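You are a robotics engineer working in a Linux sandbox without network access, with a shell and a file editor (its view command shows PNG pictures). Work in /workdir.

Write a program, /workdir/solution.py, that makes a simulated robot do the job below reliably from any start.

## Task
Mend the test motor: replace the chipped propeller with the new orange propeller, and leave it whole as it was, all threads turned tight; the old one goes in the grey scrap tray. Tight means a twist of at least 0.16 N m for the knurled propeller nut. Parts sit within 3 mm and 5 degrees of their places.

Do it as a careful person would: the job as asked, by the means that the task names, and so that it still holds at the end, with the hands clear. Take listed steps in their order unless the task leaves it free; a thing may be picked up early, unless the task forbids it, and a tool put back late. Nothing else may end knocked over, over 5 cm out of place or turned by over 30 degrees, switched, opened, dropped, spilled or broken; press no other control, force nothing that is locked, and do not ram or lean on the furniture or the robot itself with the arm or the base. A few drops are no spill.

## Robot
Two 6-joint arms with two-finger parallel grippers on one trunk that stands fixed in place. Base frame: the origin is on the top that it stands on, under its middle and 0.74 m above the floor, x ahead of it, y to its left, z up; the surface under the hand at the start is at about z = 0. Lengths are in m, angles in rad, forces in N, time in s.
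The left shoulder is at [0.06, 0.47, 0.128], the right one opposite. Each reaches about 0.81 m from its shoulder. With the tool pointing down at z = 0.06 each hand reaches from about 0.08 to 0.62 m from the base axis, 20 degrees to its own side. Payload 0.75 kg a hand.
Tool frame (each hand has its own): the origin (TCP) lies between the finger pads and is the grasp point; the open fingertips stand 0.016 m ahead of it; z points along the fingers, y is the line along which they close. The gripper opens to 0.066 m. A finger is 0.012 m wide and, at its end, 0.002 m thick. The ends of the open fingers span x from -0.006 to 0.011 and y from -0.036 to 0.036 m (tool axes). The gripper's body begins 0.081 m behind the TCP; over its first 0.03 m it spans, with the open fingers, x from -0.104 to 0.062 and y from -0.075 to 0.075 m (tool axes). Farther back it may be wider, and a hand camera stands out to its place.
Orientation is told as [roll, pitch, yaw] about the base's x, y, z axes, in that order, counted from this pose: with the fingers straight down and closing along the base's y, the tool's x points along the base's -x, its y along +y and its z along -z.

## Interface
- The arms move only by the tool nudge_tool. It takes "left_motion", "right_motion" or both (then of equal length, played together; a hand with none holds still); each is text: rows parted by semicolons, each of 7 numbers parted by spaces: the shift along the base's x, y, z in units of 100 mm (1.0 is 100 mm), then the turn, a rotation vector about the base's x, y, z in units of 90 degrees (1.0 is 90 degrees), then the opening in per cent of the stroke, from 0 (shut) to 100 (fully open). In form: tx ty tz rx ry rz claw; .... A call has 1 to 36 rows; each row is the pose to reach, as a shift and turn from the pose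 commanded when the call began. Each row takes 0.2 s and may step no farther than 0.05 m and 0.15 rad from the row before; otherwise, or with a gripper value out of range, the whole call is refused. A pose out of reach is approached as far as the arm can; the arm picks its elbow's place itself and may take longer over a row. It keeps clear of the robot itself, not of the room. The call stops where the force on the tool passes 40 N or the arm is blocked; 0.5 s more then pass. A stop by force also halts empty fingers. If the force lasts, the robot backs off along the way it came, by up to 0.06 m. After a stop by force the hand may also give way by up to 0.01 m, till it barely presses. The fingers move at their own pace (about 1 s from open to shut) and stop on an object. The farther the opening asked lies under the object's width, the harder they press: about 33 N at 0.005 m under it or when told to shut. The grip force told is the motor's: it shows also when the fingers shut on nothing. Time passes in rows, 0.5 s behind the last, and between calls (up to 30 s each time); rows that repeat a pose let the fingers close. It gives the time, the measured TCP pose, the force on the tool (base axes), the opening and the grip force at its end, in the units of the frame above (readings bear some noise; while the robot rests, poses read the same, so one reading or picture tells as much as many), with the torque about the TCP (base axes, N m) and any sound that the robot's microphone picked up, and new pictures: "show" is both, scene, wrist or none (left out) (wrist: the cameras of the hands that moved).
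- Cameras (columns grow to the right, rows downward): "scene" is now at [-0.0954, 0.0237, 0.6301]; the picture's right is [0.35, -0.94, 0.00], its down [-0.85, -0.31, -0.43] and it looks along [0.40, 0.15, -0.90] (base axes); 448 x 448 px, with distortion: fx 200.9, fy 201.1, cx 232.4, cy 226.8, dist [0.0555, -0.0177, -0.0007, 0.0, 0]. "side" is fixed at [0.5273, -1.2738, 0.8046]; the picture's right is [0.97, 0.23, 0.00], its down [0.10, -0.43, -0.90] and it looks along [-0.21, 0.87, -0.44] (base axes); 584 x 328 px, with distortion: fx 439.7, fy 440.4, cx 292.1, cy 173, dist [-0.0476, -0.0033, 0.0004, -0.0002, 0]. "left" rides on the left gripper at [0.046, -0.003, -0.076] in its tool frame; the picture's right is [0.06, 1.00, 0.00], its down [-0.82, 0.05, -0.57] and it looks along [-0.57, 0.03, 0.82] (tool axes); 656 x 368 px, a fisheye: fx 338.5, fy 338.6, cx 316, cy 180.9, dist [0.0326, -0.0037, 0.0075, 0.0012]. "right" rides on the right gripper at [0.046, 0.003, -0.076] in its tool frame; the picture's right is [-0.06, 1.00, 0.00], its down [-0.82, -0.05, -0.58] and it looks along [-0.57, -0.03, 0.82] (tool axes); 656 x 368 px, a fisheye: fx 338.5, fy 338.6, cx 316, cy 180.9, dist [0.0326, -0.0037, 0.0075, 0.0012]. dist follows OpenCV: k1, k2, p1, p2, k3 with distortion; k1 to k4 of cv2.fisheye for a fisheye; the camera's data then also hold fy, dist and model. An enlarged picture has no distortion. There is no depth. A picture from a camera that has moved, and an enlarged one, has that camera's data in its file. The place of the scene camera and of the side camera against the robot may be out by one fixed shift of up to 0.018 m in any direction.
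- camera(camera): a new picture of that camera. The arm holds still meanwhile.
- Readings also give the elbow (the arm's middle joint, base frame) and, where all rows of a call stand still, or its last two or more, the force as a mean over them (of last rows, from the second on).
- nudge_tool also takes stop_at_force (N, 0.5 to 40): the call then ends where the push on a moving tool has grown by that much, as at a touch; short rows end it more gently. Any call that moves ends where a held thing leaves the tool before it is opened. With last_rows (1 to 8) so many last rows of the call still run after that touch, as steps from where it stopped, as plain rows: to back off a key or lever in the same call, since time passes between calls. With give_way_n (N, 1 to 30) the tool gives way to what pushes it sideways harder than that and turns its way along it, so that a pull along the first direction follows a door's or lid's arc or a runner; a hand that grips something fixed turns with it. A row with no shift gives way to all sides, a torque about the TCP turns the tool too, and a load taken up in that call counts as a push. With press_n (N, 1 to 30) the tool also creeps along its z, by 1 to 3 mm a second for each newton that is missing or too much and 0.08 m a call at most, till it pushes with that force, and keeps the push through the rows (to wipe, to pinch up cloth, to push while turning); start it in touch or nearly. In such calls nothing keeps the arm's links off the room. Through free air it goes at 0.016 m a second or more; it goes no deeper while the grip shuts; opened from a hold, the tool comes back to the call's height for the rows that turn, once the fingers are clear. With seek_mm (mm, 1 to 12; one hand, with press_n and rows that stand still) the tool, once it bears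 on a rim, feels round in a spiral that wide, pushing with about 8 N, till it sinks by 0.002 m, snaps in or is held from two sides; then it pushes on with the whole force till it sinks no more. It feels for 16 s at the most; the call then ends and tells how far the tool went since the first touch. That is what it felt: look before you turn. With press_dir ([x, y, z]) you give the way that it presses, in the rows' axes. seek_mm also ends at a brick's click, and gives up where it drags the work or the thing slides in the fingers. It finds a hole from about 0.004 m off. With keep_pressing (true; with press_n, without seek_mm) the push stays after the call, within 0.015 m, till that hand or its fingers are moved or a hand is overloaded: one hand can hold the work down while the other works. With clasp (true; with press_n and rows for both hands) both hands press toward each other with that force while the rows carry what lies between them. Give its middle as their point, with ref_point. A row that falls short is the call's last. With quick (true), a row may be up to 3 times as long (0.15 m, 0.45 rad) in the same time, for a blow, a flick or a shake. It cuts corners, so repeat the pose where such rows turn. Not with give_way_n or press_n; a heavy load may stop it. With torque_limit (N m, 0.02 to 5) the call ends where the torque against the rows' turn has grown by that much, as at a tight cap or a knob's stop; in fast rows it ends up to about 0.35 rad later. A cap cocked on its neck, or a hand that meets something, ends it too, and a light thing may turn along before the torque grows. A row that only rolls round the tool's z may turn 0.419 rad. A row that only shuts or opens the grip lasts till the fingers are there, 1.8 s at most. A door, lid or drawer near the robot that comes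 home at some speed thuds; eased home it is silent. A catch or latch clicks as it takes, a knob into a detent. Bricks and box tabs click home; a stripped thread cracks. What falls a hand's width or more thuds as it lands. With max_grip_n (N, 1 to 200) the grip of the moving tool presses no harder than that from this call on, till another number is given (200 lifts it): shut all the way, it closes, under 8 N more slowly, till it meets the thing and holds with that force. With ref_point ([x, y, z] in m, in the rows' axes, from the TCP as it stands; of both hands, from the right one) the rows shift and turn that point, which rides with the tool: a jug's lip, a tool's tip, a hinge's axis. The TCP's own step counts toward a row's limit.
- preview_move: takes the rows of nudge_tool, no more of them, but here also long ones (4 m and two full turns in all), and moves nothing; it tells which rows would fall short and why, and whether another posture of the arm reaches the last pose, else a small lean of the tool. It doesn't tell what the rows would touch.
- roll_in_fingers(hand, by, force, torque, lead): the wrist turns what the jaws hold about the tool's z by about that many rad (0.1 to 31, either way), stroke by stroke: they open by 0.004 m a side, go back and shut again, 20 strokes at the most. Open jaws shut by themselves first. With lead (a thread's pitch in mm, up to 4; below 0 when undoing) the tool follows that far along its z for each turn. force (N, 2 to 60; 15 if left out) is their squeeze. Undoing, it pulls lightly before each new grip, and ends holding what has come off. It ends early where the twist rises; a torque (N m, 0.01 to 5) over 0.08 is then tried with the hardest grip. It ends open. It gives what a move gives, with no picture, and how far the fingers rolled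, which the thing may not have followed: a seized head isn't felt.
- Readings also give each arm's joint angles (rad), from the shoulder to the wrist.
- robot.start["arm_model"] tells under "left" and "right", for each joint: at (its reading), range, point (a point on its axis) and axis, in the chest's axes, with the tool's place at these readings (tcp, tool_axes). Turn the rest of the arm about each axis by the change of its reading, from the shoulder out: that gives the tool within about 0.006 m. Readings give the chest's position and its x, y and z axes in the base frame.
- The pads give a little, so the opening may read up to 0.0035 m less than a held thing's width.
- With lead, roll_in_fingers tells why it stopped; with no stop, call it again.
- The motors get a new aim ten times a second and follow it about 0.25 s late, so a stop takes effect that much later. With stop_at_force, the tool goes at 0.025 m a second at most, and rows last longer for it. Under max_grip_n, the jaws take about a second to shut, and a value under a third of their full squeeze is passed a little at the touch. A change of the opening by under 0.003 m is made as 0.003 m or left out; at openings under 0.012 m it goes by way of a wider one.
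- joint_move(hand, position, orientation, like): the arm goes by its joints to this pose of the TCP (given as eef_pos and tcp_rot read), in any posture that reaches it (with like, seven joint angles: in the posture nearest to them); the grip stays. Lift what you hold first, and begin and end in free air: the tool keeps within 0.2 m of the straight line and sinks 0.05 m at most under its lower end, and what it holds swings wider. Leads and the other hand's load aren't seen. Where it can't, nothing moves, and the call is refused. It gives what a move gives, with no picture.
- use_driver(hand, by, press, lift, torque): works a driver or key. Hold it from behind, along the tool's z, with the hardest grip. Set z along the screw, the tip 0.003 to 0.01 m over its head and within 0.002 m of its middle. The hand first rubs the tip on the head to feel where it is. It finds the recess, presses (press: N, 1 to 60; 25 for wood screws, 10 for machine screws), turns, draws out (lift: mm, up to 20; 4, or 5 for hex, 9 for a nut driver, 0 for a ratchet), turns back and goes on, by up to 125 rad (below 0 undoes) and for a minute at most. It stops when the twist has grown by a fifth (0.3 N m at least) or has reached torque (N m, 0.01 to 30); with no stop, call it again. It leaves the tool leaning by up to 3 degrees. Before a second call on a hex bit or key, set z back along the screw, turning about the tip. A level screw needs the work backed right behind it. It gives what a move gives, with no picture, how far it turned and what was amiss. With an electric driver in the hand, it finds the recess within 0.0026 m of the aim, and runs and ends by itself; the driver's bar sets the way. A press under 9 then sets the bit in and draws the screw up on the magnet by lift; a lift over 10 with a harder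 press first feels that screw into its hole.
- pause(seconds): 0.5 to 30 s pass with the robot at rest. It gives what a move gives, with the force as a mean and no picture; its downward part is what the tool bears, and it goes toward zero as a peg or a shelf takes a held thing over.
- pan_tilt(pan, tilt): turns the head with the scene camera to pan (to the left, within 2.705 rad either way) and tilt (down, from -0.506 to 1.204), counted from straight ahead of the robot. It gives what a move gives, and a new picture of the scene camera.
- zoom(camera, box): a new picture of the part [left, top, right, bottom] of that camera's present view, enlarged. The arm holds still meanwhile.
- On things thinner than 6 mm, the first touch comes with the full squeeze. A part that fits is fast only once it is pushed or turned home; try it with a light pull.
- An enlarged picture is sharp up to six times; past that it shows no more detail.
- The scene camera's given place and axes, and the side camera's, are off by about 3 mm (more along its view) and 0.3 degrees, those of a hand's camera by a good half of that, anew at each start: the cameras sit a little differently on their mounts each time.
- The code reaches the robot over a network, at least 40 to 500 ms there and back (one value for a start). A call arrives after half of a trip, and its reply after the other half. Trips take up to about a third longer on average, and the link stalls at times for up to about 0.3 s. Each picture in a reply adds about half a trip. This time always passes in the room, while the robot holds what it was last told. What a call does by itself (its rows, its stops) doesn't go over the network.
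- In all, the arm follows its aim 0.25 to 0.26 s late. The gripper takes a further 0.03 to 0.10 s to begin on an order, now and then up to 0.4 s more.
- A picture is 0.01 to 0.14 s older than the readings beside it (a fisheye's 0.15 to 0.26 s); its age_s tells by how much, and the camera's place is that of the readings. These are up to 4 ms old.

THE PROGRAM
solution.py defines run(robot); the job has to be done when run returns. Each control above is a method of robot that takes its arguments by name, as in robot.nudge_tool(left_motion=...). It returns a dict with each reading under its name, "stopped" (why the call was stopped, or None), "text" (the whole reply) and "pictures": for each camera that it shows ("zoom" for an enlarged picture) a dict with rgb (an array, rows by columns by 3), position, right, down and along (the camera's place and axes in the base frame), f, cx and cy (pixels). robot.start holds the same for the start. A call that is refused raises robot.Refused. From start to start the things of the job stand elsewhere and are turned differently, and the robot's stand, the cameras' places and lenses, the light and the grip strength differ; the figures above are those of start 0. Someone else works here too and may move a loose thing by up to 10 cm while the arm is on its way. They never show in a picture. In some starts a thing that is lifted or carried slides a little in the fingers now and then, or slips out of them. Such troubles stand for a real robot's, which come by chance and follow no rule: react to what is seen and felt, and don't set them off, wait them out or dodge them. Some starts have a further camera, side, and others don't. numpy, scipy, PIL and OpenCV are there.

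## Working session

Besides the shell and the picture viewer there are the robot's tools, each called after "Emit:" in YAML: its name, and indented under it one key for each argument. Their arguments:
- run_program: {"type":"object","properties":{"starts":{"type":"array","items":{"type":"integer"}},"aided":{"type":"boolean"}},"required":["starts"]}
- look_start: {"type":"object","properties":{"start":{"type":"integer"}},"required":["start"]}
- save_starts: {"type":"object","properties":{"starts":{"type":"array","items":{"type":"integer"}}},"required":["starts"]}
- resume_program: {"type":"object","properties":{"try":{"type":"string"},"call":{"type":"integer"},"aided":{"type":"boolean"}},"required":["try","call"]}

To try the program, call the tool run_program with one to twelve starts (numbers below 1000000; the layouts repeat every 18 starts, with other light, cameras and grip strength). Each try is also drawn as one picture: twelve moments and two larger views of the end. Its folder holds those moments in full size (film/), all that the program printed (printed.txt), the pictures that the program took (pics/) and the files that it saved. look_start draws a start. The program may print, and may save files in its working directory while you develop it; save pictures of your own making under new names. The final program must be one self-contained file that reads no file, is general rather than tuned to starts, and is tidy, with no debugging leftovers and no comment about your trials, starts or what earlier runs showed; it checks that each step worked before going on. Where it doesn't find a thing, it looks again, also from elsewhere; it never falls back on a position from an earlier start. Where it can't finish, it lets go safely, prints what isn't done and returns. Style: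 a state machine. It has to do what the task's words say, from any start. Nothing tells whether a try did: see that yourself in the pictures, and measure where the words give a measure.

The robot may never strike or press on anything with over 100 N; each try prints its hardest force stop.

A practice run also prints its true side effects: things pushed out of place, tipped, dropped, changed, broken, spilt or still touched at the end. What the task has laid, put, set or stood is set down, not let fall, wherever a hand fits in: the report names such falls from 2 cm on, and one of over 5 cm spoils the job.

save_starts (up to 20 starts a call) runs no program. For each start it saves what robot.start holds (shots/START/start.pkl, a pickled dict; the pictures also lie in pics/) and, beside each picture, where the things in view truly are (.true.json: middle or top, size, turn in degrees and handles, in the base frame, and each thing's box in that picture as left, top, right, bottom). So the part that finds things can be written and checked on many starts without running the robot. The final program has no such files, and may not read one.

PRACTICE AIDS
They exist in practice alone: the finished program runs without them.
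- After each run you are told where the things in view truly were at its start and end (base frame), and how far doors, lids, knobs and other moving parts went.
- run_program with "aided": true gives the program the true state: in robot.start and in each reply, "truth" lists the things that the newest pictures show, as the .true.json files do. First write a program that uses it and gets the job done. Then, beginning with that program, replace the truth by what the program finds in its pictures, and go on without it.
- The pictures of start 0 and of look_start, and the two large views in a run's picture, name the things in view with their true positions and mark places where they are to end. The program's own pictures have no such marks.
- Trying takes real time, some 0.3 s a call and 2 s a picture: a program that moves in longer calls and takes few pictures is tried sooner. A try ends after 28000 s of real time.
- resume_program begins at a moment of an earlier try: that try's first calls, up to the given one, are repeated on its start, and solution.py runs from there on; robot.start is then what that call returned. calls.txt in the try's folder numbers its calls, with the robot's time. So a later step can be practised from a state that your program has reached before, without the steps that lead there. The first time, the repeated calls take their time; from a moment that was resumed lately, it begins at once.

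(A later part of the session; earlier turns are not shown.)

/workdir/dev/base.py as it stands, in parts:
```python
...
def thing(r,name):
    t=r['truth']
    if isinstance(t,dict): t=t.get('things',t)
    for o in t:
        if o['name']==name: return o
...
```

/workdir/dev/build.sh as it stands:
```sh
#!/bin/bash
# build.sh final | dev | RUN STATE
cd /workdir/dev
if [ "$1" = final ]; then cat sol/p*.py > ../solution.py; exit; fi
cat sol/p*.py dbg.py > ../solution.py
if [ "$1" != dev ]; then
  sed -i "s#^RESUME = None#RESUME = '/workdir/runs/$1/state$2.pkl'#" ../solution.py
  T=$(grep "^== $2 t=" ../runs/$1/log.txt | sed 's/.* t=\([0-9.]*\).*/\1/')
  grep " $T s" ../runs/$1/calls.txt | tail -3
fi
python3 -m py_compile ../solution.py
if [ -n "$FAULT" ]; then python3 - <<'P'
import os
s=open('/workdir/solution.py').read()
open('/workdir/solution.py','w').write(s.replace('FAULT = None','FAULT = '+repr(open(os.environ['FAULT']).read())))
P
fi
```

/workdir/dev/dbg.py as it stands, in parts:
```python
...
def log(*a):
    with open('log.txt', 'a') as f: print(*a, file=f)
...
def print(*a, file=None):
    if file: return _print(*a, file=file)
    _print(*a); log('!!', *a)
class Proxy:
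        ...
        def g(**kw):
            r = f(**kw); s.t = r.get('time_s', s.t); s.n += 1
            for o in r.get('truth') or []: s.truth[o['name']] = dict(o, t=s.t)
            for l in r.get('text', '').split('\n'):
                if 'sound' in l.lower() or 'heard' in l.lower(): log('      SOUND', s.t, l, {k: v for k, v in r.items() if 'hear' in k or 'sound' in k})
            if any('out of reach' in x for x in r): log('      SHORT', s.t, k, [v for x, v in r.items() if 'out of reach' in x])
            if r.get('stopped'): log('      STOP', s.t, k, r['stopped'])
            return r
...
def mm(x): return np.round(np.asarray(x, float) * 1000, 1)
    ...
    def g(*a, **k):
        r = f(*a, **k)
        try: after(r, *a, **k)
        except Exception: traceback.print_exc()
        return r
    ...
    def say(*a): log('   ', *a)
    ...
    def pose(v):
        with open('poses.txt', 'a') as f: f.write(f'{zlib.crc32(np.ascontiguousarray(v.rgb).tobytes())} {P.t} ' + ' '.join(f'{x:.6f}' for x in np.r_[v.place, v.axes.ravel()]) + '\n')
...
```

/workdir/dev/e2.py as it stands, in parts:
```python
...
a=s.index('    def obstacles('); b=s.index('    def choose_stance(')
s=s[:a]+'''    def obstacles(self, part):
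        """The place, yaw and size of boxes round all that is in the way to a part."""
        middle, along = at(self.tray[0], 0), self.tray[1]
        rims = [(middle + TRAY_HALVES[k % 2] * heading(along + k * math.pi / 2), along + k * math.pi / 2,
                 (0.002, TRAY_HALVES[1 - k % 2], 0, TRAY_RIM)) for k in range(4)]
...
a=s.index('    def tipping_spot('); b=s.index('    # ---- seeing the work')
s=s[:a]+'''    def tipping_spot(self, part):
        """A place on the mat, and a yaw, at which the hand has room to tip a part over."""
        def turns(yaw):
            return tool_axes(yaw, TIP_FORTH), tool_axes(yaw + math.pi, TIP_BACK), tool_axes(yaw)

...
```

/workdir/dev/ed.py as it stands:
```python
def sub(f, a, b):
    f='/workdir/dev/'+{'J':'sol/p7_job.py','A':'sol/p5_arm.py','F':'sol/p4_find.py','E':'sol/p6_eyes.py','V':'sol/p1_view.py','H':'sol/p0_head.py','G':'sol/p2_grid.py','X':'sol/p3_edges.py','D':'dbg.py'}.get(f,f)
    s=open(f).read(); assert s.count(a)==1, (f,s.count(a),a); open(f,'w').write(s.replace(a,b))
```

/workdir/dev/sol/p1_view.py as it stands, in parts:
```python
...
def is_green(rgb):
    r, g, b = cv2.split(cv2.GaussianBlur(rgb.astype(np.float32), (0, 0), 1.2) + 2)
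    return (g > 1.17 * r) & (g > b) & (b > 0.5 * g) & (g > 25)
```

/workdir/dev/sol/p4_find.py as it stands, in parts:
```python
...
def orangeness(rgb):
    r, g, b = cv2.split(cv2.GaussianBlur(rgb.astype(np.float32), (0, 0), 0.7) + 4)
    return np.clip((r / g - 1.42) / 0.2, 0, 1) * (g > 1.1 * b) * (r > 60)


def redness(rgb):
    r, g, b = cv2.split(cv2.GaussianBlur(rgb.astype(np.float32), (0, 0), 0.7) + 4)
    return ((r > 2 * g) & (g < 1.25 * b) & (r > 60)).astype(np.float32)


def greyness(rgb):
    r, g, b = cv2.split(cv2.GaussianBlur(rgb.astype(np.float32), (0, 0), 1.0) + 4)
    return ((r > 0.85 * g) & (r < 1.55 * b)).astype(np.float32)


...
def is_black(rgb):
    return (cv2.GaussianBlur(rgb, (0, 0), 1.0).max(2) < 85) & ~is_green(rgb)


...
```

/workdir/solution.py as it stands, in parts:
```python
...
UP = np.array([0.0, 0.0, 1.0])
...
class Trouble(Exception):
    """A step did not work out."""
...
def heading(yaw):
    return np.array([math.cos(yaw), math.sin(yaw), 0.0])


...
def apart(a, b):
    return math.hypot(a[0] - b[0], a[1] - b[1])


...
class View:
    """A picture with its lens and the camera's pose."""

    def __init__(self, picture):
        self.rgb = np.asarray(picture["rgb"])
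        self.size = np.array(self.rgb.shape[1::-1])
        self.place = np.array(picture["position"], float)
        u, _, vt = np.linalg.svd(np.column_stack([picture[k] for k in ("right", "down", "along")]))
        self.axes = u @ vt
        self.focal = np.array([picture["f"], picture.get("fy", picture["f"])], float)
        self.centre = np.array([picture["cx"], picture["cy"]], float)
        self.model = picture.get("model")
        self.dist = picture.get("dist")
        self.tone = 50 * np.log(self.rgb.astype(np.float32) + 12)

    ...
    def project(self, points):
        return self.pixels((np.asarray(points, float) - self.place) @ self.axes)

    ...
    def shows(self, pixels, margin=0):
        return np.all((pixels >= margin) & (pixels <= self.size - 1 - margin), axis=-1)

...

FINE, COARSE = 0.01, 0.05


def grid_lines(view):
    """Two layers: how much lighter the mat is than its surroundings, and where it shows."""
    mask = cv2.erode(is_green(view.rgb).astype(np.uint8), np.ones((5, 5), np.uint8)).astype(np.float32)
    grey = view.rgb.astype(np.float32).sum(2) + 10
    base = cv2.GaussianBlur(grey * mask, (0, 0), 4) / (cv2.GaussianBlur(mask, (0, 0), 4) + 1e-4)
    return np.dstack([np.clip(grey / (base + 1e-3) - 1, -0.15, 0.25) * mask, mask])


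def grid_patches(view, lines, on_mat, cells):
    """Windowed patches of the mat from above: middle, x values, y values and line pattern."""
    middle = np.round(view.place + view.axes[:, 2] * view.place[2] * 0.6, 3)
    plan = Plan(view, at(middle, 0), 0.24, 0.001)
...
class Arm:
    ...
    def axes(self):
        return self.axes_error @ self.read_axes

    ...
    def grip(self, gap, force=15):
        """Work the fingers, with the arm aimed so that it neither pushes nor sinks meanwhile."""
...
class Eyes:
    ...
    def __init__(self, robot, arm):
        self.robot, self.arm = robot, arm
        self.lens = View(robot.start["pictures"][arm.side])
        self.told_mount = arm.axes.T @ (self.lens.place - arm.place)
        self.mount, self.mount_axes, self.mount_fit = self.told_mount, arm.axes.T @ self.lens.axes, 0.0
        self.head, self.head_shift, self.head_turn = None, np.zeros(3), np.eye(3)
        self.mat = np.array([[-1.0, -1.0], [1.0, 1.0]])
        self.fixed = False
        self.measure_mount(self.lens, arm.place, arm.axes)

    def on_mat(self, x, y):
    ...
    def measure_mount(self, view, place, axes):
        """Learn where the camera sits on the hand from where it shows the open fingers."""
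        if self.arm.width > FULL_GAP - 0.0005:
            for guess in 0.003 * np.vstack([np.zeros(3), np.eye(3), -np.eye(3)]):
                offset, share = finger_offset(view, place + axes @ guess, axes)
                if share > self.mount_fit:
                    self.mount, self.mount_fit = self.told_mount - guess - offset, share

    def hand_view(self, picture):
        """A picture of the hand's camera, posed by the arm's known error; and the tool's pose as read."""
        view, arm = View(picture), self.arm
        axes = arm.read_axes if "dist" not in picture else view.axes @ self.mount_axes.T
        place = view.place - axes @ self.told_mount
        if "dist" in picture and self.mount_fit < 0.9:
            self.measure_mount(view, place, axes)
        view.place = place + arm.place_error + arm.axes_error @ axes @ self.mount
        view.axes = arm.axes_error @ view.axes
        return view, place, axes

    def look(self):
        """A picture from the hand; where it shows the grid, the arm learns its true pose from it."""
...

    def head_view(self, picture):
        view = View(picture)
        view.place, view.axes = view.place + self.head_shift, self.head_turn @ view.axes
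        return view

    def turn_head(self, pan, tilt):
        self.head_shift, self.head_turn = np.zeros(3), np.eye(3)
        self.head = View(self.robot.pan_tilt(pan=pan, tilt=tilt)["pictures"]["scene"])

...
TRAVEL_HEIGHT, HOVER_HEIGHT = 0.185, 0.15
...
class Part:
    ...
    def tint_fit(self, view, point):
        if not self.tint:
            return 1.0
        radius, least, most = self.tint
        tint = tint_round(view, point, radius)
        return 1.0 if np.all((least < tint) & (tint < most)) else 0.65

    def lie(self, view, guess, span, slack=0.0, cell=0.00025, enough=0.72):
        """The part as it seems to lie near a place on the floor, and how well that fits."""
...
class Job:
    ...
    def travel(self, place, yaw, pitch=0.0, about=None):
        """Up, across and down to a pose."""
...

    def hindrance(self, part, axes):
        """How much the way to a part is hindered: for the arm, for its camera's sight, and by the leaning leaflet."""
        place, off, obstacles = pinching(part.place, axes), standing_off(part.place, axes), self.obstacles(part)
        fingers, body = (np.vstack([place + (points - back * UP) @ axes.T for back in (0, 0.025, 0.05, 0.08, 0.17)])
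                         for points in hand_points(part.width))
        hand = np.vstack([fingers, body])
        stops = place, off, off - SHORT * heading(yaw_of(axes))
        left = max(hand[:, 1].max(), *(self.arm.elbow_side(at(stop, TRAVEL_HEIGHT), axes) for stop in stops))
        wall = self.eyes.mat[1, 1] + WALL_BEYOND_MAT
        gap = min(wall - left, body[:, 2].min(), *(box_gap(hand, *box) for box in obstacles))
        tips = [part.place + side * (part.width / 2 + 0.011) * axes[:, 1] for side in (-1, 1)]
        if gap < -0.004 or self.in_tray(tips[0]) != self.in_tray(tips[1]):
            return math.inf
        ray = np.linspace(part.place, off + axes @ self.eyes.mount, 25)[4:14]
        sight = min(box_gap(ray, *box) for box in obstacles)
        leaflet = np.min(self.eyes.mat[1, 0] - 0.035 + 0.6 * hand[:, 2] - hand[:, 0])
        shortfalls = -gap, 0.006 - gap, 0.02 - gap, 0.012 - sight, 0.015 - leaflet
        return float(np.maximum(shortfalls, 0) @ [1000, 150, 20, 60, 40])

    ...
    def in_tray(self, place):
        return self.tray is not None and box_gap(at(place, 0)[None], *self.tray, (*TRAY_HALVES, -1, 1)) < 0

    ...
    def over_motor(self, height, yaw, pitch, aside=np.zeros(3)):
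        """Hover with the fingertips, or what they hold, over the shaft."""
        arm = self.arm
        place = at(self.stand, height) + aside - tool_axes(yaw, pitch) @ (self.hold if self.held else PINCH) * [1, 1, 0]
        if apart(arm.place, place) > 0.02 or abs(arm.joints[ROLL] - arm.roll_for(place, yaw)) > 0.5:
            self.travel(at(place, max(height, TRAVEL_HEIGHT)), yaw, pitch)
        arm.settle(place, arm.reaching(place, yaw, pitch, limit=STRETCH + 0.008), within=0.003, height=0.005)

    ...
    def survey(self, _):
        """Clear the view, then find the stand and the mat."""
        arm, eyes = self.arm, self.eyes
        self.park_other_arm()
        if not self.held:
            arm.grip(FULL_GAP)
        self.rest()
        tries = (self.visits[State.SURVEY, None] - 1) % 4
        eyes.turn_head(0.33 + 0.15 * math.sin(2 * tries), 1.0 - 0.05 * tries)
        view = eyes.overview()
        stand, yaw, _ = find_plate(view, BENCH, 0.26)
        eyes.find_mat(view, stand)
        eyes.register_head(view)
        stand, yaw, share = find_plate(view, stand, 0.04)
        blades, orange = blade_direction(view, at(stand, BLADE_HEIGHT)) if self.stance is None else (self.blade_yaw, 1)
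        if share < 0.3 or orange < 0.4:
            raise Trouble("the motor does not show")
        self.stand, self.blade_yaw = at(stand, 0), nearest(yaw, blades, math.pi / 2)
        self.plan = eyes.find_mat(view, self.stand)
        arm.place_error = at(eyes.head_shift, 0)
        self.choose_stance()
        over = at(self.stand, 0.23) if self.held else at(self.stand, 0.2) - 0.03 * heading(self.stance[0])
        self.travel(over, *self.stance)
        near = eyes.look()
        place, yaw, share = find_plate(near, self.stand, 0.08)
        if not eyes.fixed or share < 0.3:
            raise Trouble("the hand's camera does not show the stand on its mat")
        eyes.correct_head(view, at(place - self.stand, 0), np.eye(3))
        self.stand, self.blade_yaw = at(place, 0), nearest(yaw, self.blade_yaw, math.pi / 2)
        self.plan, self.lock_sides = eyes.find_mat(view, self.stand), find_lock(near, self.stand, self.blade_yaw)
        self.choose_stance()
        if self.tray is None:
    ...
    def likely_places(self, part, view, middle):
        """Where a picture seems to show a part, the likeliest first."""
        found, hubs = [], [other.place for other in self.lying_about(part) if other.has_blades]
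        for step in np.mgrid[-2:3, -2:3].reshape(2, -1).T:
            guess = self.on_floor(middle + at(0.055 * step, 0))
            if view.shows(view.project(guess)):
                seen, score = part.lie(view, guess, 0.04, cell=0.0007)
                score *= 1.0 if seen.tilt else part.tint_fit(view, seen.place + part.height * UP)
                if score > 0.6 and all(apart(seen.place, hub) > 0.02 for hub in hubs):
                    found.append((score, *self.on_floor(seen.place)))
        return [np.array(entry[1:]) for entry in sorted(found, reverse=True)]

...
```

View /tmp/a.png

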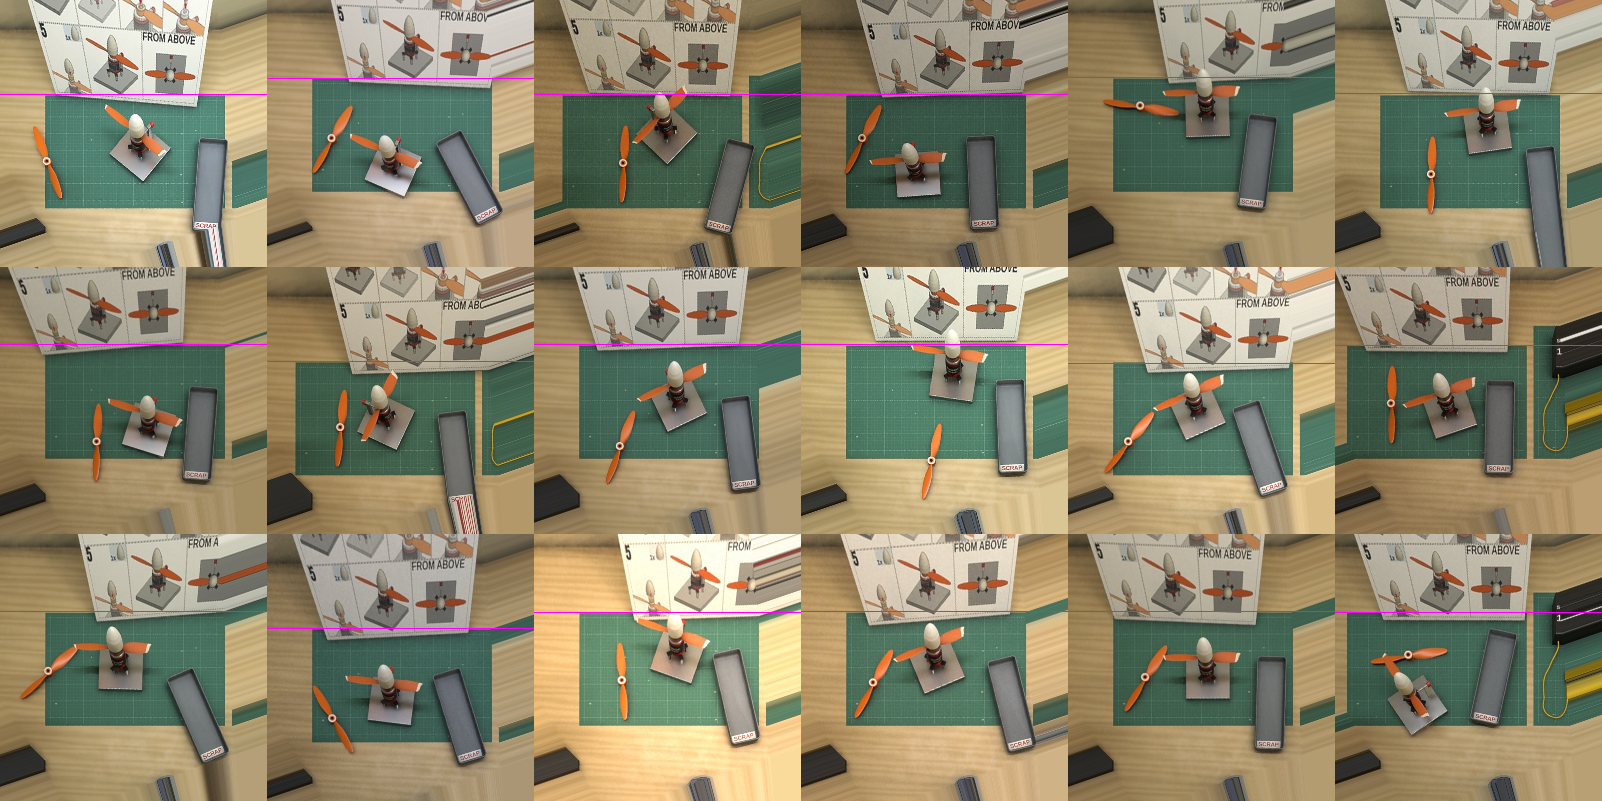

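```bash
cd /workdir/dev; cp -r sol sol_bak9; sed -n 1693,1716p ../solution.py; grep -n "snapped\|heard" ../solution.py; grep -n "def is_green" sol/*.py; python3 - <<'P'
from ed import sub
sub('V','''    """A picture with its lens and the camera's pose."""

    def __init__(self, picture):
        self.rgb = np.asarray(picture["rgb"])
        self.size''','''    """A picture with its lens and the camera's pose; gains balance its colours, and what was white stays so."""

    def __init__(self, picture, gains=(1.0, 1.0, 1.0)):
        raw = np.float32(picture["rgb"])
        self.rgb = np.minimum(raw * np.float32(gains), 255 * min(gains)).round().astype(np.uint8)
        self.size''')
sub('V','''        self.tone = 50 * np.log(self.rgb.astype(np.float32) + 12)''','''        self.tone = 50 * np.log(raw + 12)''')
sub('G','''FINE, COARSE = 0.01, 0.05

''','''FINE, COARSE = 0.01, 0.05
MAT_COLOUR = np.array([0.675, 1.0, 0.82])


def colour_gains(rgb):
    """The gains that take out a camera's colour cast, from a picture in which the mat is the greenest large thing."""
    colours = cv2.GaussianBlur(np.float32(rgb), (0, 0), 1.2).reshape(-1, 3) + 2
    colours = colours[(colours[:, 1] > 25) & (colours.max(1) < 245)]
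    if len(colours) < 1000:
        raise Trouble("a picture shows nothing")
    colours = colours / colours[:, 1:2]
    return MAT_COLOUR / np.median(colours[np.abs(colours[:, 0] / np.quantile(colours[:, 0], 0.08) - 1) < 0.12], 0)

''')
sub('E','''        self.fixed = False
        self.measure_mount(self.lens, arm.place, arm.axes)
''','''        self.fixed, self.gains = False, {}
        self.measure_mount(self.lens, arm.place, arm.axes)

    def balanced(self, camera, picture):
        """A picture without its camera's colour cast, which is learnt from the first one."""
        if camera not in self.gains:
            self.gains[camera] = colour_gains(picture["rgb"])
        return View(picture, self.gains[camera])
''')
sub('E','''        view, arm = View(picture), self.arm''','''        view, arm = self.balanced(self.arm.side, picture), self.arm''')
sub('E','''    def head_view(self, picture):
        view = View(picture)''','''    def head_view(self, picture):
        view = self.balanced("scene", picture)''')
sub('J','''        eyes.turn_head(0.33 + 0.15 * math.sin(2 * tries), 1.0 - 0.05 * tries)
''','''        eyes.turn_head(0.33 + 0.15 * math.sin(2 * tries), 1.0 - 0.05 * tries)
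        eyes.gains.clear()
''')
sub('J','''        self.travel(over, *self.stance)
        near = eyes.look()''','''        self.travel(over + 0.008 * tries * (UP - heading(self.stance[0])), *self.stance)
        near = eyes.look()''')
sub('J','''        tips = [part.place + side * (part.width / 2 + 0.011) * axes[:, 1] for side in (-1, 1)]
        if gap < -0.004 or self.in_tray(tips[0]) != self.in_tray(tips[1]):
            return math.inf''','''        tips = [part.place + side * (part.width / 2 + 0.011) * axes[:, 1] for side in (-1, 1)]
        leaflet = self.before_leaflet(hand)
        if gap < -0.004 or leaflet < 0 or self.in_tray(tips[0]) != self.in_tray(tips[1]):
            return math.inf''')
sub('J','''        leaflet = np.min(self.eyes.mat[1, 0] - 0.035 + 0.6 * hand[:, 2] - hand[:, 0])
        shortfalls = -gap, 0.006 - gap, 0.02 - gap, 0.012 - sight, 0.015 - leaflet''','''        shortfalls = -gap, 0.006 - gap, 0.02 - gap, 0.012 - sight, 0.05 - leaflet''')
sub('J','''    def hindrance(self, part, axes):''','''    def before_leaflet(self, points):
        """How far points stay short of the leaflet, which leans back from about the mat's far edge."""
        return float(np.min(self.eyes.mat[1, 0] + 0.6 * points[..., 2] - points[..., 0]))

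    def hindrance(self, part, axes):''')
sub('J','''            if view.shows(view.project(guess)):
                seen, score = part.lie(view, guess, 0.04, cell=0.0007)
                score *= 1.0 if seen.tilt else part.tint_fit(view, seen.place + part.height * UP)
                if score > 0.6 and all(apart(seen.place, hub) > 0.02 for hub in hubs):''','''            if view.shows(view.project(guess)) and self.before_leaflet(guess) > -0.02:
                seen, score = part.lie(view, guess, 0.04, cell=0.0007)
                score *= 1.0 if seen.tilt else part.tint_fit(view, seen.place + part.height * UP)
                is_print = self.before_leaflet(seen.place) < 0.005
                if score > 0.6 and not is_print and all(apart(seen.place, hub) > 0.02 for hub in hubs):''')
P
./build.sh dev; cat sol/p*.py > new.py
```

```text
    def take_off(self, part):
        arm, (yaw, pitch) = self.arm, self.stance
        self.open_for(part)
        self.over_motor(0.165 if part is self.spinner else 0.15, yaw, pitch)
        blades, _ = blade_direction(self.eyes.look(), at(self.stand, BLADE_HEIGHT))
        skew = nearest(yaw - blades, 0, math.pi)
        if part.has_blades and abs(skew) > MOST_SKEW + 0.1:
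            yaw += math.copysign(MOST_SKEW, skew) - skew
            self.over_motor(0.15, yaw, pitch)
            self.eyes.look()
        self.see_shaft()
        top = self.top_on_motor(part)
        self.grasp(part, top, tool_axes(yaw, pitch), blades)
        self.on_motor.remove(part)
        self.crooked, self.snapped, arm.heard = self.crooked and not part.has_blades, False, ""
        axes = tool_axes(yaw, self.hold_pitch)
        if not arm.slide(self.tool_for(at(self.stand, SHAFT_TIP + 0.006), axes), axes, step=0.006):
            arm.slide(self.tool_for(top - UP * part.height, axes), axes)
            self.release()
            self.on_motor.append(part)
            if part is self.nut:
                self.nut_state = "loose"
            raise Trouble("it does not come off")

664:        self.opening, self.heard = 100, ""
678:        self.heard += str(reply.get("heard") or "")
879:        """Push down harder and harder, up to a force, till that sound is heard; then draw back."""
881:        while not stopped and until not in self.heard and self.force[2] < force and depth < 0.06:
1176:        self.surveyed = self.scrapped = self.snapped = self.inspected = False
1211:        if not self.snapped:
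1260:        undone += ["the spinner has not snapped home"] * (not self.snapped)
1707:        self.crooked, self.snapped, arm.heard = self.crooked and not part.has_blades, False, ""
1790:        if "snap" not in arm.heard:
1800:        self.snapped = "snap" in arm.heard
1801:        if not self.snapped:
sol/p1_view.py:89:def is_green(rgb):
```

```bash
cd /workdir/dev; python3 - <<'P'
from ed import sub
sub('J','''        self.surveyed = self.scrapped = self.snapped = self.inspected = False
''','''        self.surveyed = self.scrapped = self.inspected = False
        self.snapped = True
''')
P
cat sol/p*.py > new.py
cat > t_gain.py <<'P'
import sys,pickle,json,glob,math,os,numpy as np,cv2
import new as S
cv2.setNumThreads(1)
seen,out=pickle.load(open('/tmp/cast.pkl','rb'))
rng=np.random.default_rng(0)
def load(f):
    p=json.load(open(f[:-4]+'.json')); p['rgb']=cv2.imread(f)[...,::-1].copy(); return p
def cast(rgb,g): return np.clip(rgb*g,0,255).round().astype(np.uint8)
G=[];E=[];D=[]
for s,(d,l0,l1,z) in seen.items():
    row=[];err=[]
    for f in (l1,z):
        rgb=load(f)['rgb']; g=S.colour_gains(rgb); row+=[g[0],g[2]]
        worst=0
        for k in range(4):
            c=np.exp(rng.uniform(-0.4,0.4,3)*[1,0.5,1])
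            g2=S.colour_gains(cast(rgb,c)); e=np.log(g2*c/c[1]/g); worst=max(worst,np.abs(e).max())
        err.append(worst)
    L=sorted(glob.glob(d+'/pics/*_left.png'))
    G.append([s]+row);E.append([s]+err)
G=np.array(G);E=np.array(E)
np.set_printoptions(precision=3,suppress=True,linewidth=150)
print(np.quantile(G[:,1:],[0,0.02,0.5,0.98,1],axis=0)); print(np.quantile(E[:,1:],[0.5,0.9,0.98,1],axis=0)); print(E[np.argsort(-E[:,1:].max(1))[:5]])
p=load(seen[919][2]); v=S.View(p,S.colour_gains(p['rgb']))
cv2.imwrite('/tmp/a.png',np.vstack([np.hstack([p['rgb'],v.rgb])[...,::-1],np.hstack([np.dstack([S.is_green(v.rgb)*255,S.greyness(v.rgb)*128,S.orangeness(v.rgb)*255]),np.dstack([S.is_black(v.rgb)*255,0*S.redness(v.rgb),S.redness(v.rgb)*255])])]).astype(np.uint8))
P
python3 t_gain.py
```

```text
[[0.691 0.868 0.917 0.869]
 [0.909 0.926 0.94  0.906]
 [1.001 1.005 1.011 0.997]
 [1.096 1.096 1.101 1.084]
 [1.14  1.153 1.13  1.103]]
[[0.01  0.012]
 [0.015 0.016]
 [0.018 0.018]
 [0.021 0.02 ]]
[[149.      0.021   0.014]
 [117.      0.02    0.013]
 [610.      0.011   0.02 ]
 [605.      0.019   0.02 ]
 [138.      0.019   0.013]]
```

View /tmp/a.png

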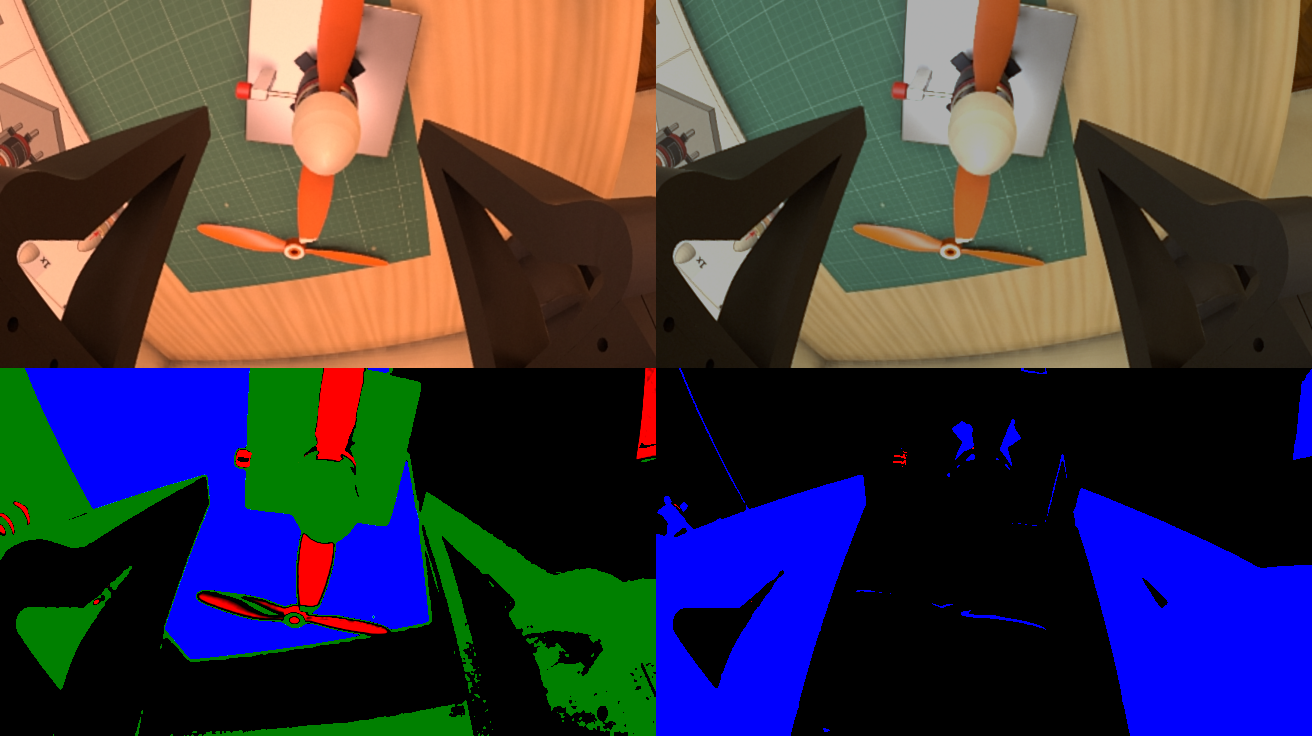

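```bash
cd /workdir/dev; cat > f_wdrop.py <<'P'
import random
rnd = random.Random(int(abs(P.start['left_eef_pos'][0]) * 1e6))
_po = job.put_on
done = []
def put_on(part):
    if part is job.washer and not done:
        done.append(1)
        spot = job.stand + rnd.uniform(0.03, 0.07) * heading(rnd.uniform(-1.3, 1.3))
        job.over_motor(TRAVEL_HEIGHT, *job.stance, spot - job.stand)
        say('DROP at', mm(spot))
        job.arm.grip(0.03)
        P.pause(seconds=3)
        job.arm.grip(0)
        job.arm.least_width = part.width - 0.004
    return _po(part)
job.put_on = put_on
P
FAULT=f_wdrop.py ./build.sh dev; grep -c "def put_on" ../solution.py
```

```text
2
```

Emit:
run_program:
  starts: [919,920,102,506,720,306,909,915]
  aided: true

```text
start 919: the program ran to its end; ended at 1632 s after 1001 calls; force stops 0; side effects: none; picture: runs/081_start919/film.png
truly, at the start (base frame, m): motor test stand middle [0.273, 0.125, 0.061], turned -114.0 degrees; orange propeller middle [0.361, 0.307, 0.006], turned -30.0 degrees; white spinner cone middle [0.273, 0.125, 0.115], turned -114.0 degrees; chipped propeller middle [0.277, 0.134, 0.083], turned -114.0 degrees; scrap top [0.241, -0.099, 0.004], turned -62.0 degrees; red plug middle [0.378, -0.493, 0.006], turned -90.0 degrees; white plug middle [0.374, -0.447, 0.006], turned -90.0 degrees; white plug middle [0.374, -0.343, 0.006], turned -90.0 degrees; purple hard-case pack middle [0.472, -0.625, 0.028], turned -90.0 degrees; white lead middle [0.279, -0.395, 0.002]; yellow plug middle [0.355, -0.29, 0.006], turned -90.0 degrees; yellow supply lead middle [0.316, -0.251, 0.003]; leaflet middle [0.621, 0.043, 0.133], turned -93.0 degrees
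truly, at the end (base frame, m): motor test stand middle [0.27, 0.127, 0.061], turned -114.0 degrees; orange propeller middle [0.27, 0.128, 0.083], turned 65.0 degrees; white spinner cone middle [0.27, 0.127, 0.115], turned -115.0 degrees; chipped propeller middle [0.252, -0.099, 0.01], turned -151.0 degrees; scrap top [0.241, -0.099, 0.004], turned -62.0 degrees; red plug middle [0.378, -0.493, 0.006], turned -90.0 degrees; white plug middle [0.374, -0.447, 0.006], turned -90.0 degrees; white plug middle [0.374, -0.343, 0.006], turned -90.0 degrees; white lead middle [0.279, -0.395, 0.002]; purple hard-case pack middle [0.472, -0.625, 0.028], turned -90.0 degrees; yellow plug middle [0.355, -0.29, 0.006], turned -90.0 degrees; yellow supply lead middle [0.316, -0.251, 0.003]
PUT_ON (washer): it is no longer in the fingers
While looking for the washer: the hand cannot get at that place
PICK_UP (washer): it is not where it was
While looking for the washer: the hand cannot get at that place
While looking for the washer: the hand cannot get at that place
While looking for the washer: the hand cannot get at that place
While looking for the washer: the hand cannot get at that place
While looking for the washer: the hand cannot get at that place
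SEARCH (washer): it cannot be found
While looking for the washer: the hand cannot get at that place
While looking for the washer: the hand cannot get at that place
The motor is mended.

start 920: the program ran to its end; ended at 1398 s after 853 calls; force stops 0; side effects: none; picture: runs/081_start920/film.png
truly, at the start (base frame, m): motor test stand middle [0.376, 0.106, 0.061], turned -44.0 degrees; orange propeller middle [0.288, 0.234, 0.006], turned 177.0 degrees; white spinner cone middle [0.376, 0.106, 0.115], turned -44.0 degrees; chipped propeller middle [0.369, 0.113, 0.083], turned -44.0 degrees; scrap top [0.215, -0.078, 0.004], turned -105.0 degrees; grey scrap tray middle [0.215, -0.078, 0.011], turned -105.0 degrees; yellow supply lead middle [0.266, -0.201, 0.003]; leaflet middle [0.593, 0.125, 0.133], turned -91.0 degrees; yellow plug middle [0.305, -0.24, 0.006], turned -90.0 degrees; white plug middle [0.324, -0.293, 0.006], turned -90.0 degrees; white lead middle [0.229, -0.345, 0.002]; white plug middle [0.324, -0.397, 0.006], turned -90.0 degrees
truly, at the end (base frame, m): motor test stand middle [0.375, 0.106, 0.061], turned -44.0 degrees; orange propeller middle [0.375, 0.106, 0.083], turned -44.0 degrees; white spinner cone middle [0.375, 0.106, 0.115], turned -45.0 degrees; chipped propeller middle [0.224, -0.083, 0.01], turned 166.0 degrees; scrap top [0.215, -0.078, 0.004], turned -105.0 degrees; red plug middle [0.328, -0.443, 0.006], turned -90.0 degrees; white plug middle [0.324, -0.397, 0.006], turned -90.0 degrees; white lead middle [0.229, -0.345, 0.002]; white plug middle [0.324, -0.293, 0.006], turned -90.0 degrees; purple hard-case pack middle [0.422, -0.575, 0.028], turned -90.0 degrees; yellow plug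 middle [0.305, -0.24, 0.006], turned -90.0 degrees; yellow supply lead middle [0.266, -0.201, 0.003]; grey scrap tray middle [0.215, -0.078, 0.011], turned -105.0 degrees
PUT_ON (washer): it is no longer in the fingers
While looking for the washer: the hand cannot get at that place
The motor is mended.

start 102: the program ran to its end; ended at 2393 s after 1329 calls; force stops 0; side effects: none; picture: runs/081_start102/film.png
truly, at the start (base frame, m): motor test stand middle [0.375, 0.141, 0.061], turned -92.0 degrees; orange propeller middle [0.365, 0.355, 0.006], turned -48.0 degrees; white spinner cone middle [0.375, 0.141, 0.115], turned -92.0 degrees; chipped propeller middle [0.375, 0.151, 0.083], turned -92.0 degrees; scrap top [0.229, -0.085, 0.004], turned -66.0 degrees; white plug middle [0.374, -0.447, 0.006], turned -90.0 degrees; red plug middle [0.378, -0.493, 0.006], turned -90.0 degrees; white plug middle [0.374, -0.343, 0.006], turned -90.0 degrees; white lead middle [0.279, -0.395, 0.002]; purple hard-case pack middle [0.472, -0.625, 0.028], turned -90.0 degrees; yellow plug middle [0.355, -0.29, 0.006], turned -90.0 degrees; yellow supply lead middle [0.316, -0.251, 0.003]; grey scrap tray middle [0.229, -0.085, 0.011], turned -66.0 degrees
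truly, at the end (base frame, m): motor test stand middle [0.375, 0.141, 0.061], turned -92.0 degrees; orange propeller middle [0.375, 0.142, 0.083], turned -91.0 degrees; white spinner cone middle [0.375, 0.141, 0.115], turned -93.0 degrees; chipped propeller middle [0.24, -0.083, 0.01], turned -155.0 degrees; scrap top [0.229, -0.085, 0.004], turned -66.0 degrees; white plug middle [0.374, -0.447, 0.006], turned -90.0 degrees; red plug middle [0.378, -0.493, 0.006], turned -90.0 degrees; white plug middle [0.374, -0.343, 0.006], turned -90.0 degrees; white lead middle [0.279, -0.395, 0.002]; purple hard-case pack middle [0.472, -0.625, 0.028], turned -90.0 degrees; yellow plug middle [0.355, -0.29, 0.006], turned -90.0 degrees; yellow supply lead middle [0.316, -0.251, 0.003]
PUT_ON (washer): it is no longer in the fingers
PICK_UP (washer): it is not where it was
PICK_UP (washer): it is not where it was
While looking for the washer: the hand cannot get at that place
PICK_UP (washer): it is not where it was
PICK_UP (washer): it is not where it was
While looking for the washer: the hand cannot get at that place
While looking for the washer: the hand cannot get at that place
While looking for the washer: the hand cannot get at that place
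SEARCH (washer): it cannot be found
PICK_UP (washer): it is not where it was
While looking for the washer: the hand cannot get at that place
While looking for the washer: the hand cannot get at that place
SEARCH (washer): it cannot be found
PICK_UP (washer): it is not where it was
While looking for the washer: the hand cannot get at that place
While looking for the washer: the hand cannot get at that place
While looking for the washer: the hand cannot get at that place
SEARCH (washer): it cannot be found
PICK_UP (new propeller): it is not where it was
The motor is mended.

start 506: the program ran to its end; ended at 1510 s after 922 calls; force stops 0; side effects: none; picture: runs/081_start506/film.png
truly, at the start (base frame, m): motor test stand middle [0.376, 0.106, 0.061], turned -44.0 degrees; orange propeller middle [0.288, 0.234, 0.006], turned 177.0 degrees; white spinner cone middle [0.376, 0.106, 0.115], turned -44.0 degrees; chipped propeller middle [0.369, 0.113, 0.083], turned -44.0 degrees; scrap top [0.215, -0.078, 0.004], turned -105.0 degrees; grey scrap tray middle [0.215, -0.078, 0.011], turned -105.0 degrees; yellow supply lead middle [0.266, -0.201, 0.003]; yellow plug middle [0.305, -0.24, 0.006], turned -90.0 degrees; white plug middle [0.324, -0.293, 0.006], turned -90.0 degrees; leaflet middle [0.593, 0.125, 0.133], turned -91.0 degrees; white lead middle [0.229, -0.345, 0.002]; white plug middle [0.324, -0.397, 0.006], turned -90.0 degrees
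truly, at the end (base frame, m): motor test stand middle [0.375, 0.106, 0.061], turned -44.0 degrees; orange propeller middle [0.374, 0.106, 0.083], turned -45.0 degrees; white spinner cone middle [0.375, 0.106, 0.115], turned -43.0 degrees; chipped propeller middle [0.224, -0.084, 0.01], turned 166.0 degrees; scrap top [0.215, -0.078, 0.004], turned -105.0 degrees; red plug middle [0.328, -0.443, 0.006], turned -90.0 degrees; white plug middle [0.324, -0.397, 0.006], turned -90.0 degrees; white lead middle [0.229, -0.345, 0.002]; white plug middle [0.324, -0.293, 0.006], turned -90.0 degrees; purple hard-case pack middle [0.422, -0.575, 0.028], turned -90.0 degrees; yellow plug middle [0.305, -0.24, 0.006], turned -90.0 degrees; yellow supply lead middle [0.266, -0.201, 0.003]
SET_ASIDE (nut): a move was stopped (stopped in row 3 (left hand): the held thing left the tool; the commanded pose is now the measured one)
PUT_ON (washer): it is no longer in the fingers
While looking for the washer: the hand cannot get at that place
The motor is mended.

start 720: the program ran to its end; ended at 1258 s after 809 calls; force stops 0; side effects: none; picture: runs/081_start720/film.png
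truly, at the start (base frame, m): motor test stand middle [0.325, 0.084, 0.061], turned -130.0 degrees; orange propeller middle [0.293, 0.359, 0.006], turned -160.0 degrees; white spinner cone middle [0.325, 0.084, 0.115], turned -130.0 degrees; chipped propeller middle [0.331, 0.091, 0.083], turned -130.0 degrees; scrap top [0.219, -0.121, 0.004], turned -94.0 degrees; grey scrap tray middle [0.219, -0.121, 0.011], turned -94.0 degrees; leaflet middle [0.573, 0.117, 0.133], turned -95.0 degrees; yellow supply lead middle [0.266, -0.251, 0.003]; yellow plug middle [0.305, -0.29, 0.006], turned -90.0 degrees; white plug middle [0.324, -0.343, 0.006], turned -90.0 degrees
truly, at the end (base frame, m): motor test stand middle [0.324, 0.084, 0.061], turned -130.0 degrees; orange propeller middle [0.324, 0.085, 0.083], turned 51.0 degrees; white spinner cone middle [0.324, 0.084, 0.115], turned -137.0 degrees; chipped propeller middle [0.231, -0.122, 0.01], turned 178.0 degrees; scrap top [0.219, -0.12, 0.004], turned -94.0 degrees; white plug middle [0.324, -0.447, 0.006], turned -90.0 degrees; white lead middle [0.229, -0.395, 0.002]; red plug middle [0.328, -0.493, 0.006], turned -90.0 degrees; white plug middle [0.324, -0.343, 0.006], turned -90.0 degrees; yellow plug middle [0.305, -0.29, 0.006], turned -90.0 degrees; yellow supply lead middle [0.266, -0.251, 0.003]; purple hard-case pack middle [0.422, -0.625, 0.028], turned -90.0 degrees; grey scrap tray middle [0.219, -0.12, 0.011], turned -94.0 degrees
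PUT_ON (washer): it is no longer in the fingers
PICK_UP (nut): a move was stopped (stopped in row 6 (left hand): the held thing left the tool; the commanded pose is now the measured one)
The motor is mended.

start 306: the program ran to its end; ended at 1016 s after 773 calls; force stops 0; side effects: none; picture: runs/081_start306/film.png
truly, at the start (base frame, m): motor test stand middle [0.325, 0.084, 0.061], turned -130.0 degrees; orange propeller middle [0.293, 0.359, 0.006], turned -160.0 degrees; white spinner cone middle [0.325, 0.084, 0.115], turned -130.0 degrees; chipped propeller middle [0.331, 0.092, 0.083], turned -130.0 degrees; scrap top [0.219, -0.121, 0.004], turned -94.0 degrees; grey scrap tray middle [0.219, -0.121, 0.011], turned -94.0 degrees; yellow supply lead middle [0.266, -0.25, 0.003]; leaflet middle [0.573, 0.118, 0.133], turned -95.0 degrees; yellow plug middle [0.305, -0.29, 0.006], turned -90.0 degrees; white plug middle [0.325, -0.343, 0.006], turned -90.0 degrees; white lead middle [0.229, -0.395, 0.002]
truly, at the end (base frame, m): motor test stand middle [0.324, 0.083, 0.061], turned -130.0 degrees; orange propeller middle [0.324, 0.083, 0.083], turned 50.0 degrees; white spinner cone middle [0.324, 0.083, 0.115], turned -129.0 degrees; chipped propeller middle [0.231, -0.121, 0.01], turned 178.0 degrees; scrap top [0.219, -0.121, 0.004], turned -94.0 degrees; white plug middle [0.325, -0.447, 0.006], turned -90.0 degrees; white lead middle [0.229, -0.395, 0.002]; red plug middle [0.328, -0.493, 0.006], turned -90.0 degrees; white plug middle [0.325, -0.343, 0.006], turned -90.0 degrees; yellow plug middle [0.305, -0.29, 0.006], turned -90.0 degrees; yellow supply lead middle [0.266, -0.25, 0.003]; purple hard-case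 pack middle [0.422, -0.625, 0.028], turned -90.0 degrees; grey scrap tray middle [0.219, -0.121, 0.011], turned -94.0 degrees
PUT_ON (washer): it is no longer in the fingers
While looking for the washer: the hand cannot get at that place
While looking for the washer: the hand cannot get at that place
PICK_UP (washer): it is not where it was
While looking for the washer: the hand cannot get at that place
The motor is mended.

start 909: the program crashed; ended at 1190 s after 596 calls; force stops 0; side effects: none; picture: runs/081_start909/film.png
truly, at the start (base frame, m): motor test stand middle [0.444, 0.047, 0.061], turned -98.0 degrees; orange propeller middle [0.198, 0.113, 0.006], turned 167.0 degrees; white spinner cone middle [0.444, 0.047, 0.115], turned -98.0 degrees; chipped propeller middle [0.446, 0.056, 0.083], turned -98.0 degrees; scrap top [0.294, -0.122, 0.004], turned -88.0 degrees; grey scrap tray middle [0.294, -0.122, 0.011], turned -88.0 degrees; yellow supply lead middle [0.316, -0.25, 0.003]; yellow plug middle [0.355, -0.29, 0.006], turned -90.0 degrees; white plug middle [0.375, -0.343, 0.006], turned -90.0 degrees; white lead middle [0.279, -0.395, 0.002]; leaflet middle [0.653, 0.069, 0.133], turned -90.0 degrees; white plug middle [0.375, -0.447, 0.006], turned -90.0 degrees; red plug middle [0.378, -0.493, 0.006], turned -90.0 degrees
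truly, at the end (base frame, m): motor test stand middle [0.444, 0.047, 0.061], turned -98.0 degrees; orange propeller middle [0.343, 0.241, 0.006], turned 28.0 degrees; thick washer middle [0.541, 0.027, 0.004], turned -13.0 degrees; knurled propeller nut middle [0.333, 0.165, 0.007], turned -49.0 degrees; white spinner cone middle [0.406, 0.2, 0.024], turned -44.0 degrees; chipped propeller middle [0.304, -0.127, 0.01], turned -171.0 degrees; scrap top [0.293, -0.12, 0.004], turned -87.0 degrees; white lead middle [0.279, -0.395, 0.002]; white plug middle [0.375, -0.447, 0.006], turned -90.0 degrees; red plug middle [0.378, -0.493, 0.006], turned -90.0 degrees; white plug middle [0.375, -0.343, 0.006], turned -90.0 degrees; yellow plug middle [0.355, -0.29, 0.006], turned -90.0 degrees; yellow supply lead middle [0.316, -0.25, 0.003]; purple hard-case pack middle [0.472, -0.625, 0.028], turned -90.0 degrees; grey scrap tray middle [0.293, -0.12, 0.011], turned -87.0 degrees
the washer: the hand cannot get at that place
While looking for the washer: the hand cannot get at that place
While looking for the washer: the hand cannot get at that place
SEARCH (washer): it cannot be found
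While looking for the washer: the hand cannot get at that place
While looking for the washer: the hand cannot get at that place
While looking for the washer: the hand cannot get at that place
While looking for the washer: the hand cannot get at that place
SEARCH (washer): it cannot be found
While looking for the washer: the hand cannot get at that place
While looking for the washer: the hand cannot get at that place
While looking for the washer: the hand cannot get at that place
While looking for the washer: the hand cannot get at that place
While looking for the washer: the hand cannot get at that place
While looking for the washer: the hand cannot get at that place
While looking for the washer: the hand cannot get at that place
While looking for the washer: the hand cannot get at that place
SEARCH (washer): it cannot be found
While looking for the washer: the hand cannot get at that place
While looking for the washer: the hand cannot get at that place
While looking for the washer: the hand cannot get at that place
While looking for the washer: the hand cannot get at that place
While looking for the washer: the hand cannot get at that place
PICK_UP (washer): the hand cannot get at that place
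PICK_UP (washer): the hand cannot get at that place
PICK_UP (washer): the hand cannot get at that place
PICK_UP (washer): the hand cannot get at that place
PICK_UP (washer): the hand cannot get at that place
PICK_UP (washer): the hand cannot get at that place
PICK_UP (washer): the hand cannot get at that place
PICK_UP (washer): the hand cannot get at that place
PICK_UP (washer): the hand cannot get at that place
Traceback (most recent call last):
  File "solution.py", line 2125, in run
    try: job.work()
         ~~~~~~~~^^
  File "solution.py", line 1242, in work
    return self.give_up()
           ~~~~~~~~~~~~^^
  File "solution.py", line 1277, in give_up
    undone += ["the propeller is not straight"] * self.crooked
              ~~~~~~~~~~~~~~~~~~~~~~~~~~~~~~~~~~^~~~~~~~~~~~~~
TypeError: can't multiply sequence by non-int of type 'numpy.bool'

start 915: the program crashed; ended at 959 s after 618 calls; force stops 0; side effects: none; picture: runs/081_start915/film.png
truly, at the start (base frame, m): motor test stand middle [0.382, 0.099, 0.061], turned -67.0 degrees; orange propeller middle [0.33, 0.285, 0.006], turned 151.0 degrees; white spinner cone middle [0.382, 0.099, 0.115], turned -67.0 degrees; chipped propeller middle [0.379, 0.108, 0.083], turned -67.0 degrees; scrap top [0.263, -0.123, 0.004], turned -76.0 degrees; grey scrap tray middle [0.263, -0.123, 0.011], turned -76.0 degrees; yellow supply lead middle [0.316, -0.251, 0.003]; yellow plug middle [0.355, -0.29, 0.006], turned -90.0 degrees; leaflet middle [0.618, 0.097, 0.133], turned -86.0 degrees; white plug middle [0.374, -0.343, 0.006], turned -90.0 degrees; white lead middle [0.279, -0.395, 0.002]
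truly, at the end (base frame, m): motor test stand middle [0.382, 0.099, 0.061], turned -67.0 degrees; orange propeller middle [0.382, 0.099, 0.083], turned -67.0 degrees; thick washer middle [0.191, 0.445, 0.004], turned 178.0 degrees; knurled propeller nut middle [0.455, 0.303, 0.007], turned 130.0 degrees; white spinner cone middle [0.274, 0.22, 0.024], turned -166.0 degrees; chipped propeller middle [0.276, -0.126, 0.01], turned -164.0 degrees; scrap top [0.263, -0.123, 0.004], turned -76.0 degrees; white lead middle [0.279, -0.395, 0.002]; white plug middle [0.374, -0.447, 0.006], turned -90.0 degrees; red plug middle [0.378, -0.493, 0.006], turned -90.0 degrees; white plug middle [0.374, -0.343, 0.006], turned -90.0 degrees; yellow plug middle [0.355, -0.29, 0.006], turned -90.0 degrees; yellow supply lead middle [0.316, -0.251, 0.003]; purple hard-case pack middle [0.472, -0.625, 0.028], turned -90.0 degrees; grey scrap tray middle [0.263, -0.123, 0.011], turned -76.0 degrees
PICK_UP (washer): it is not where it was
PUT_ON (washer): it is no longer in the fingers
While looking for the washer: the hand cannot get at that place
While looking for the washer: the hand cannot get at that place
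PICK_UP (washer): it is not where it was
PICK_UP (washer): a move was stopped (left hand out of reach, approached as far as the arm can)
PICK_UP (washer): a move was stopped (left hand out of reach, approached as far as the arm can)
PICK_UP (washer): a move was stopped (left hand out of reach, approached as far as the arm can)
PICK_UP (washer): a move was stopped (left hand out of reach, approached as far as the arm can)
PICK_UP (washer): a move was stopped (left hand out of reach, approached as far as the arm can)
PICK_UP (washer): a move was stopped (left hand out of reach, approached as far as the arm can)
PICK_UP (washer): a move was stopped (left hand out of reach, approached as far as the arm can)
Traceback (most recent call last):
  File "solution.py", line 2125, in run
    try: job.work()
         ~~~~~~~~^^
  File "solution.py", line 1242, in work
    return self.give_up()
           ~~~~~~~~~~~~^^
  File "solution.py", line 1277, in give_up
    undone += ["the propeller is not straight"] * self.crooked
              ~~~~~~~~~~~~~~~~~~~~~~~~~~~~~~~~~~^~~~~~~~~~~~~~
TypeError: can't multiply sequence by non-int of type 'numpy.bool'
```

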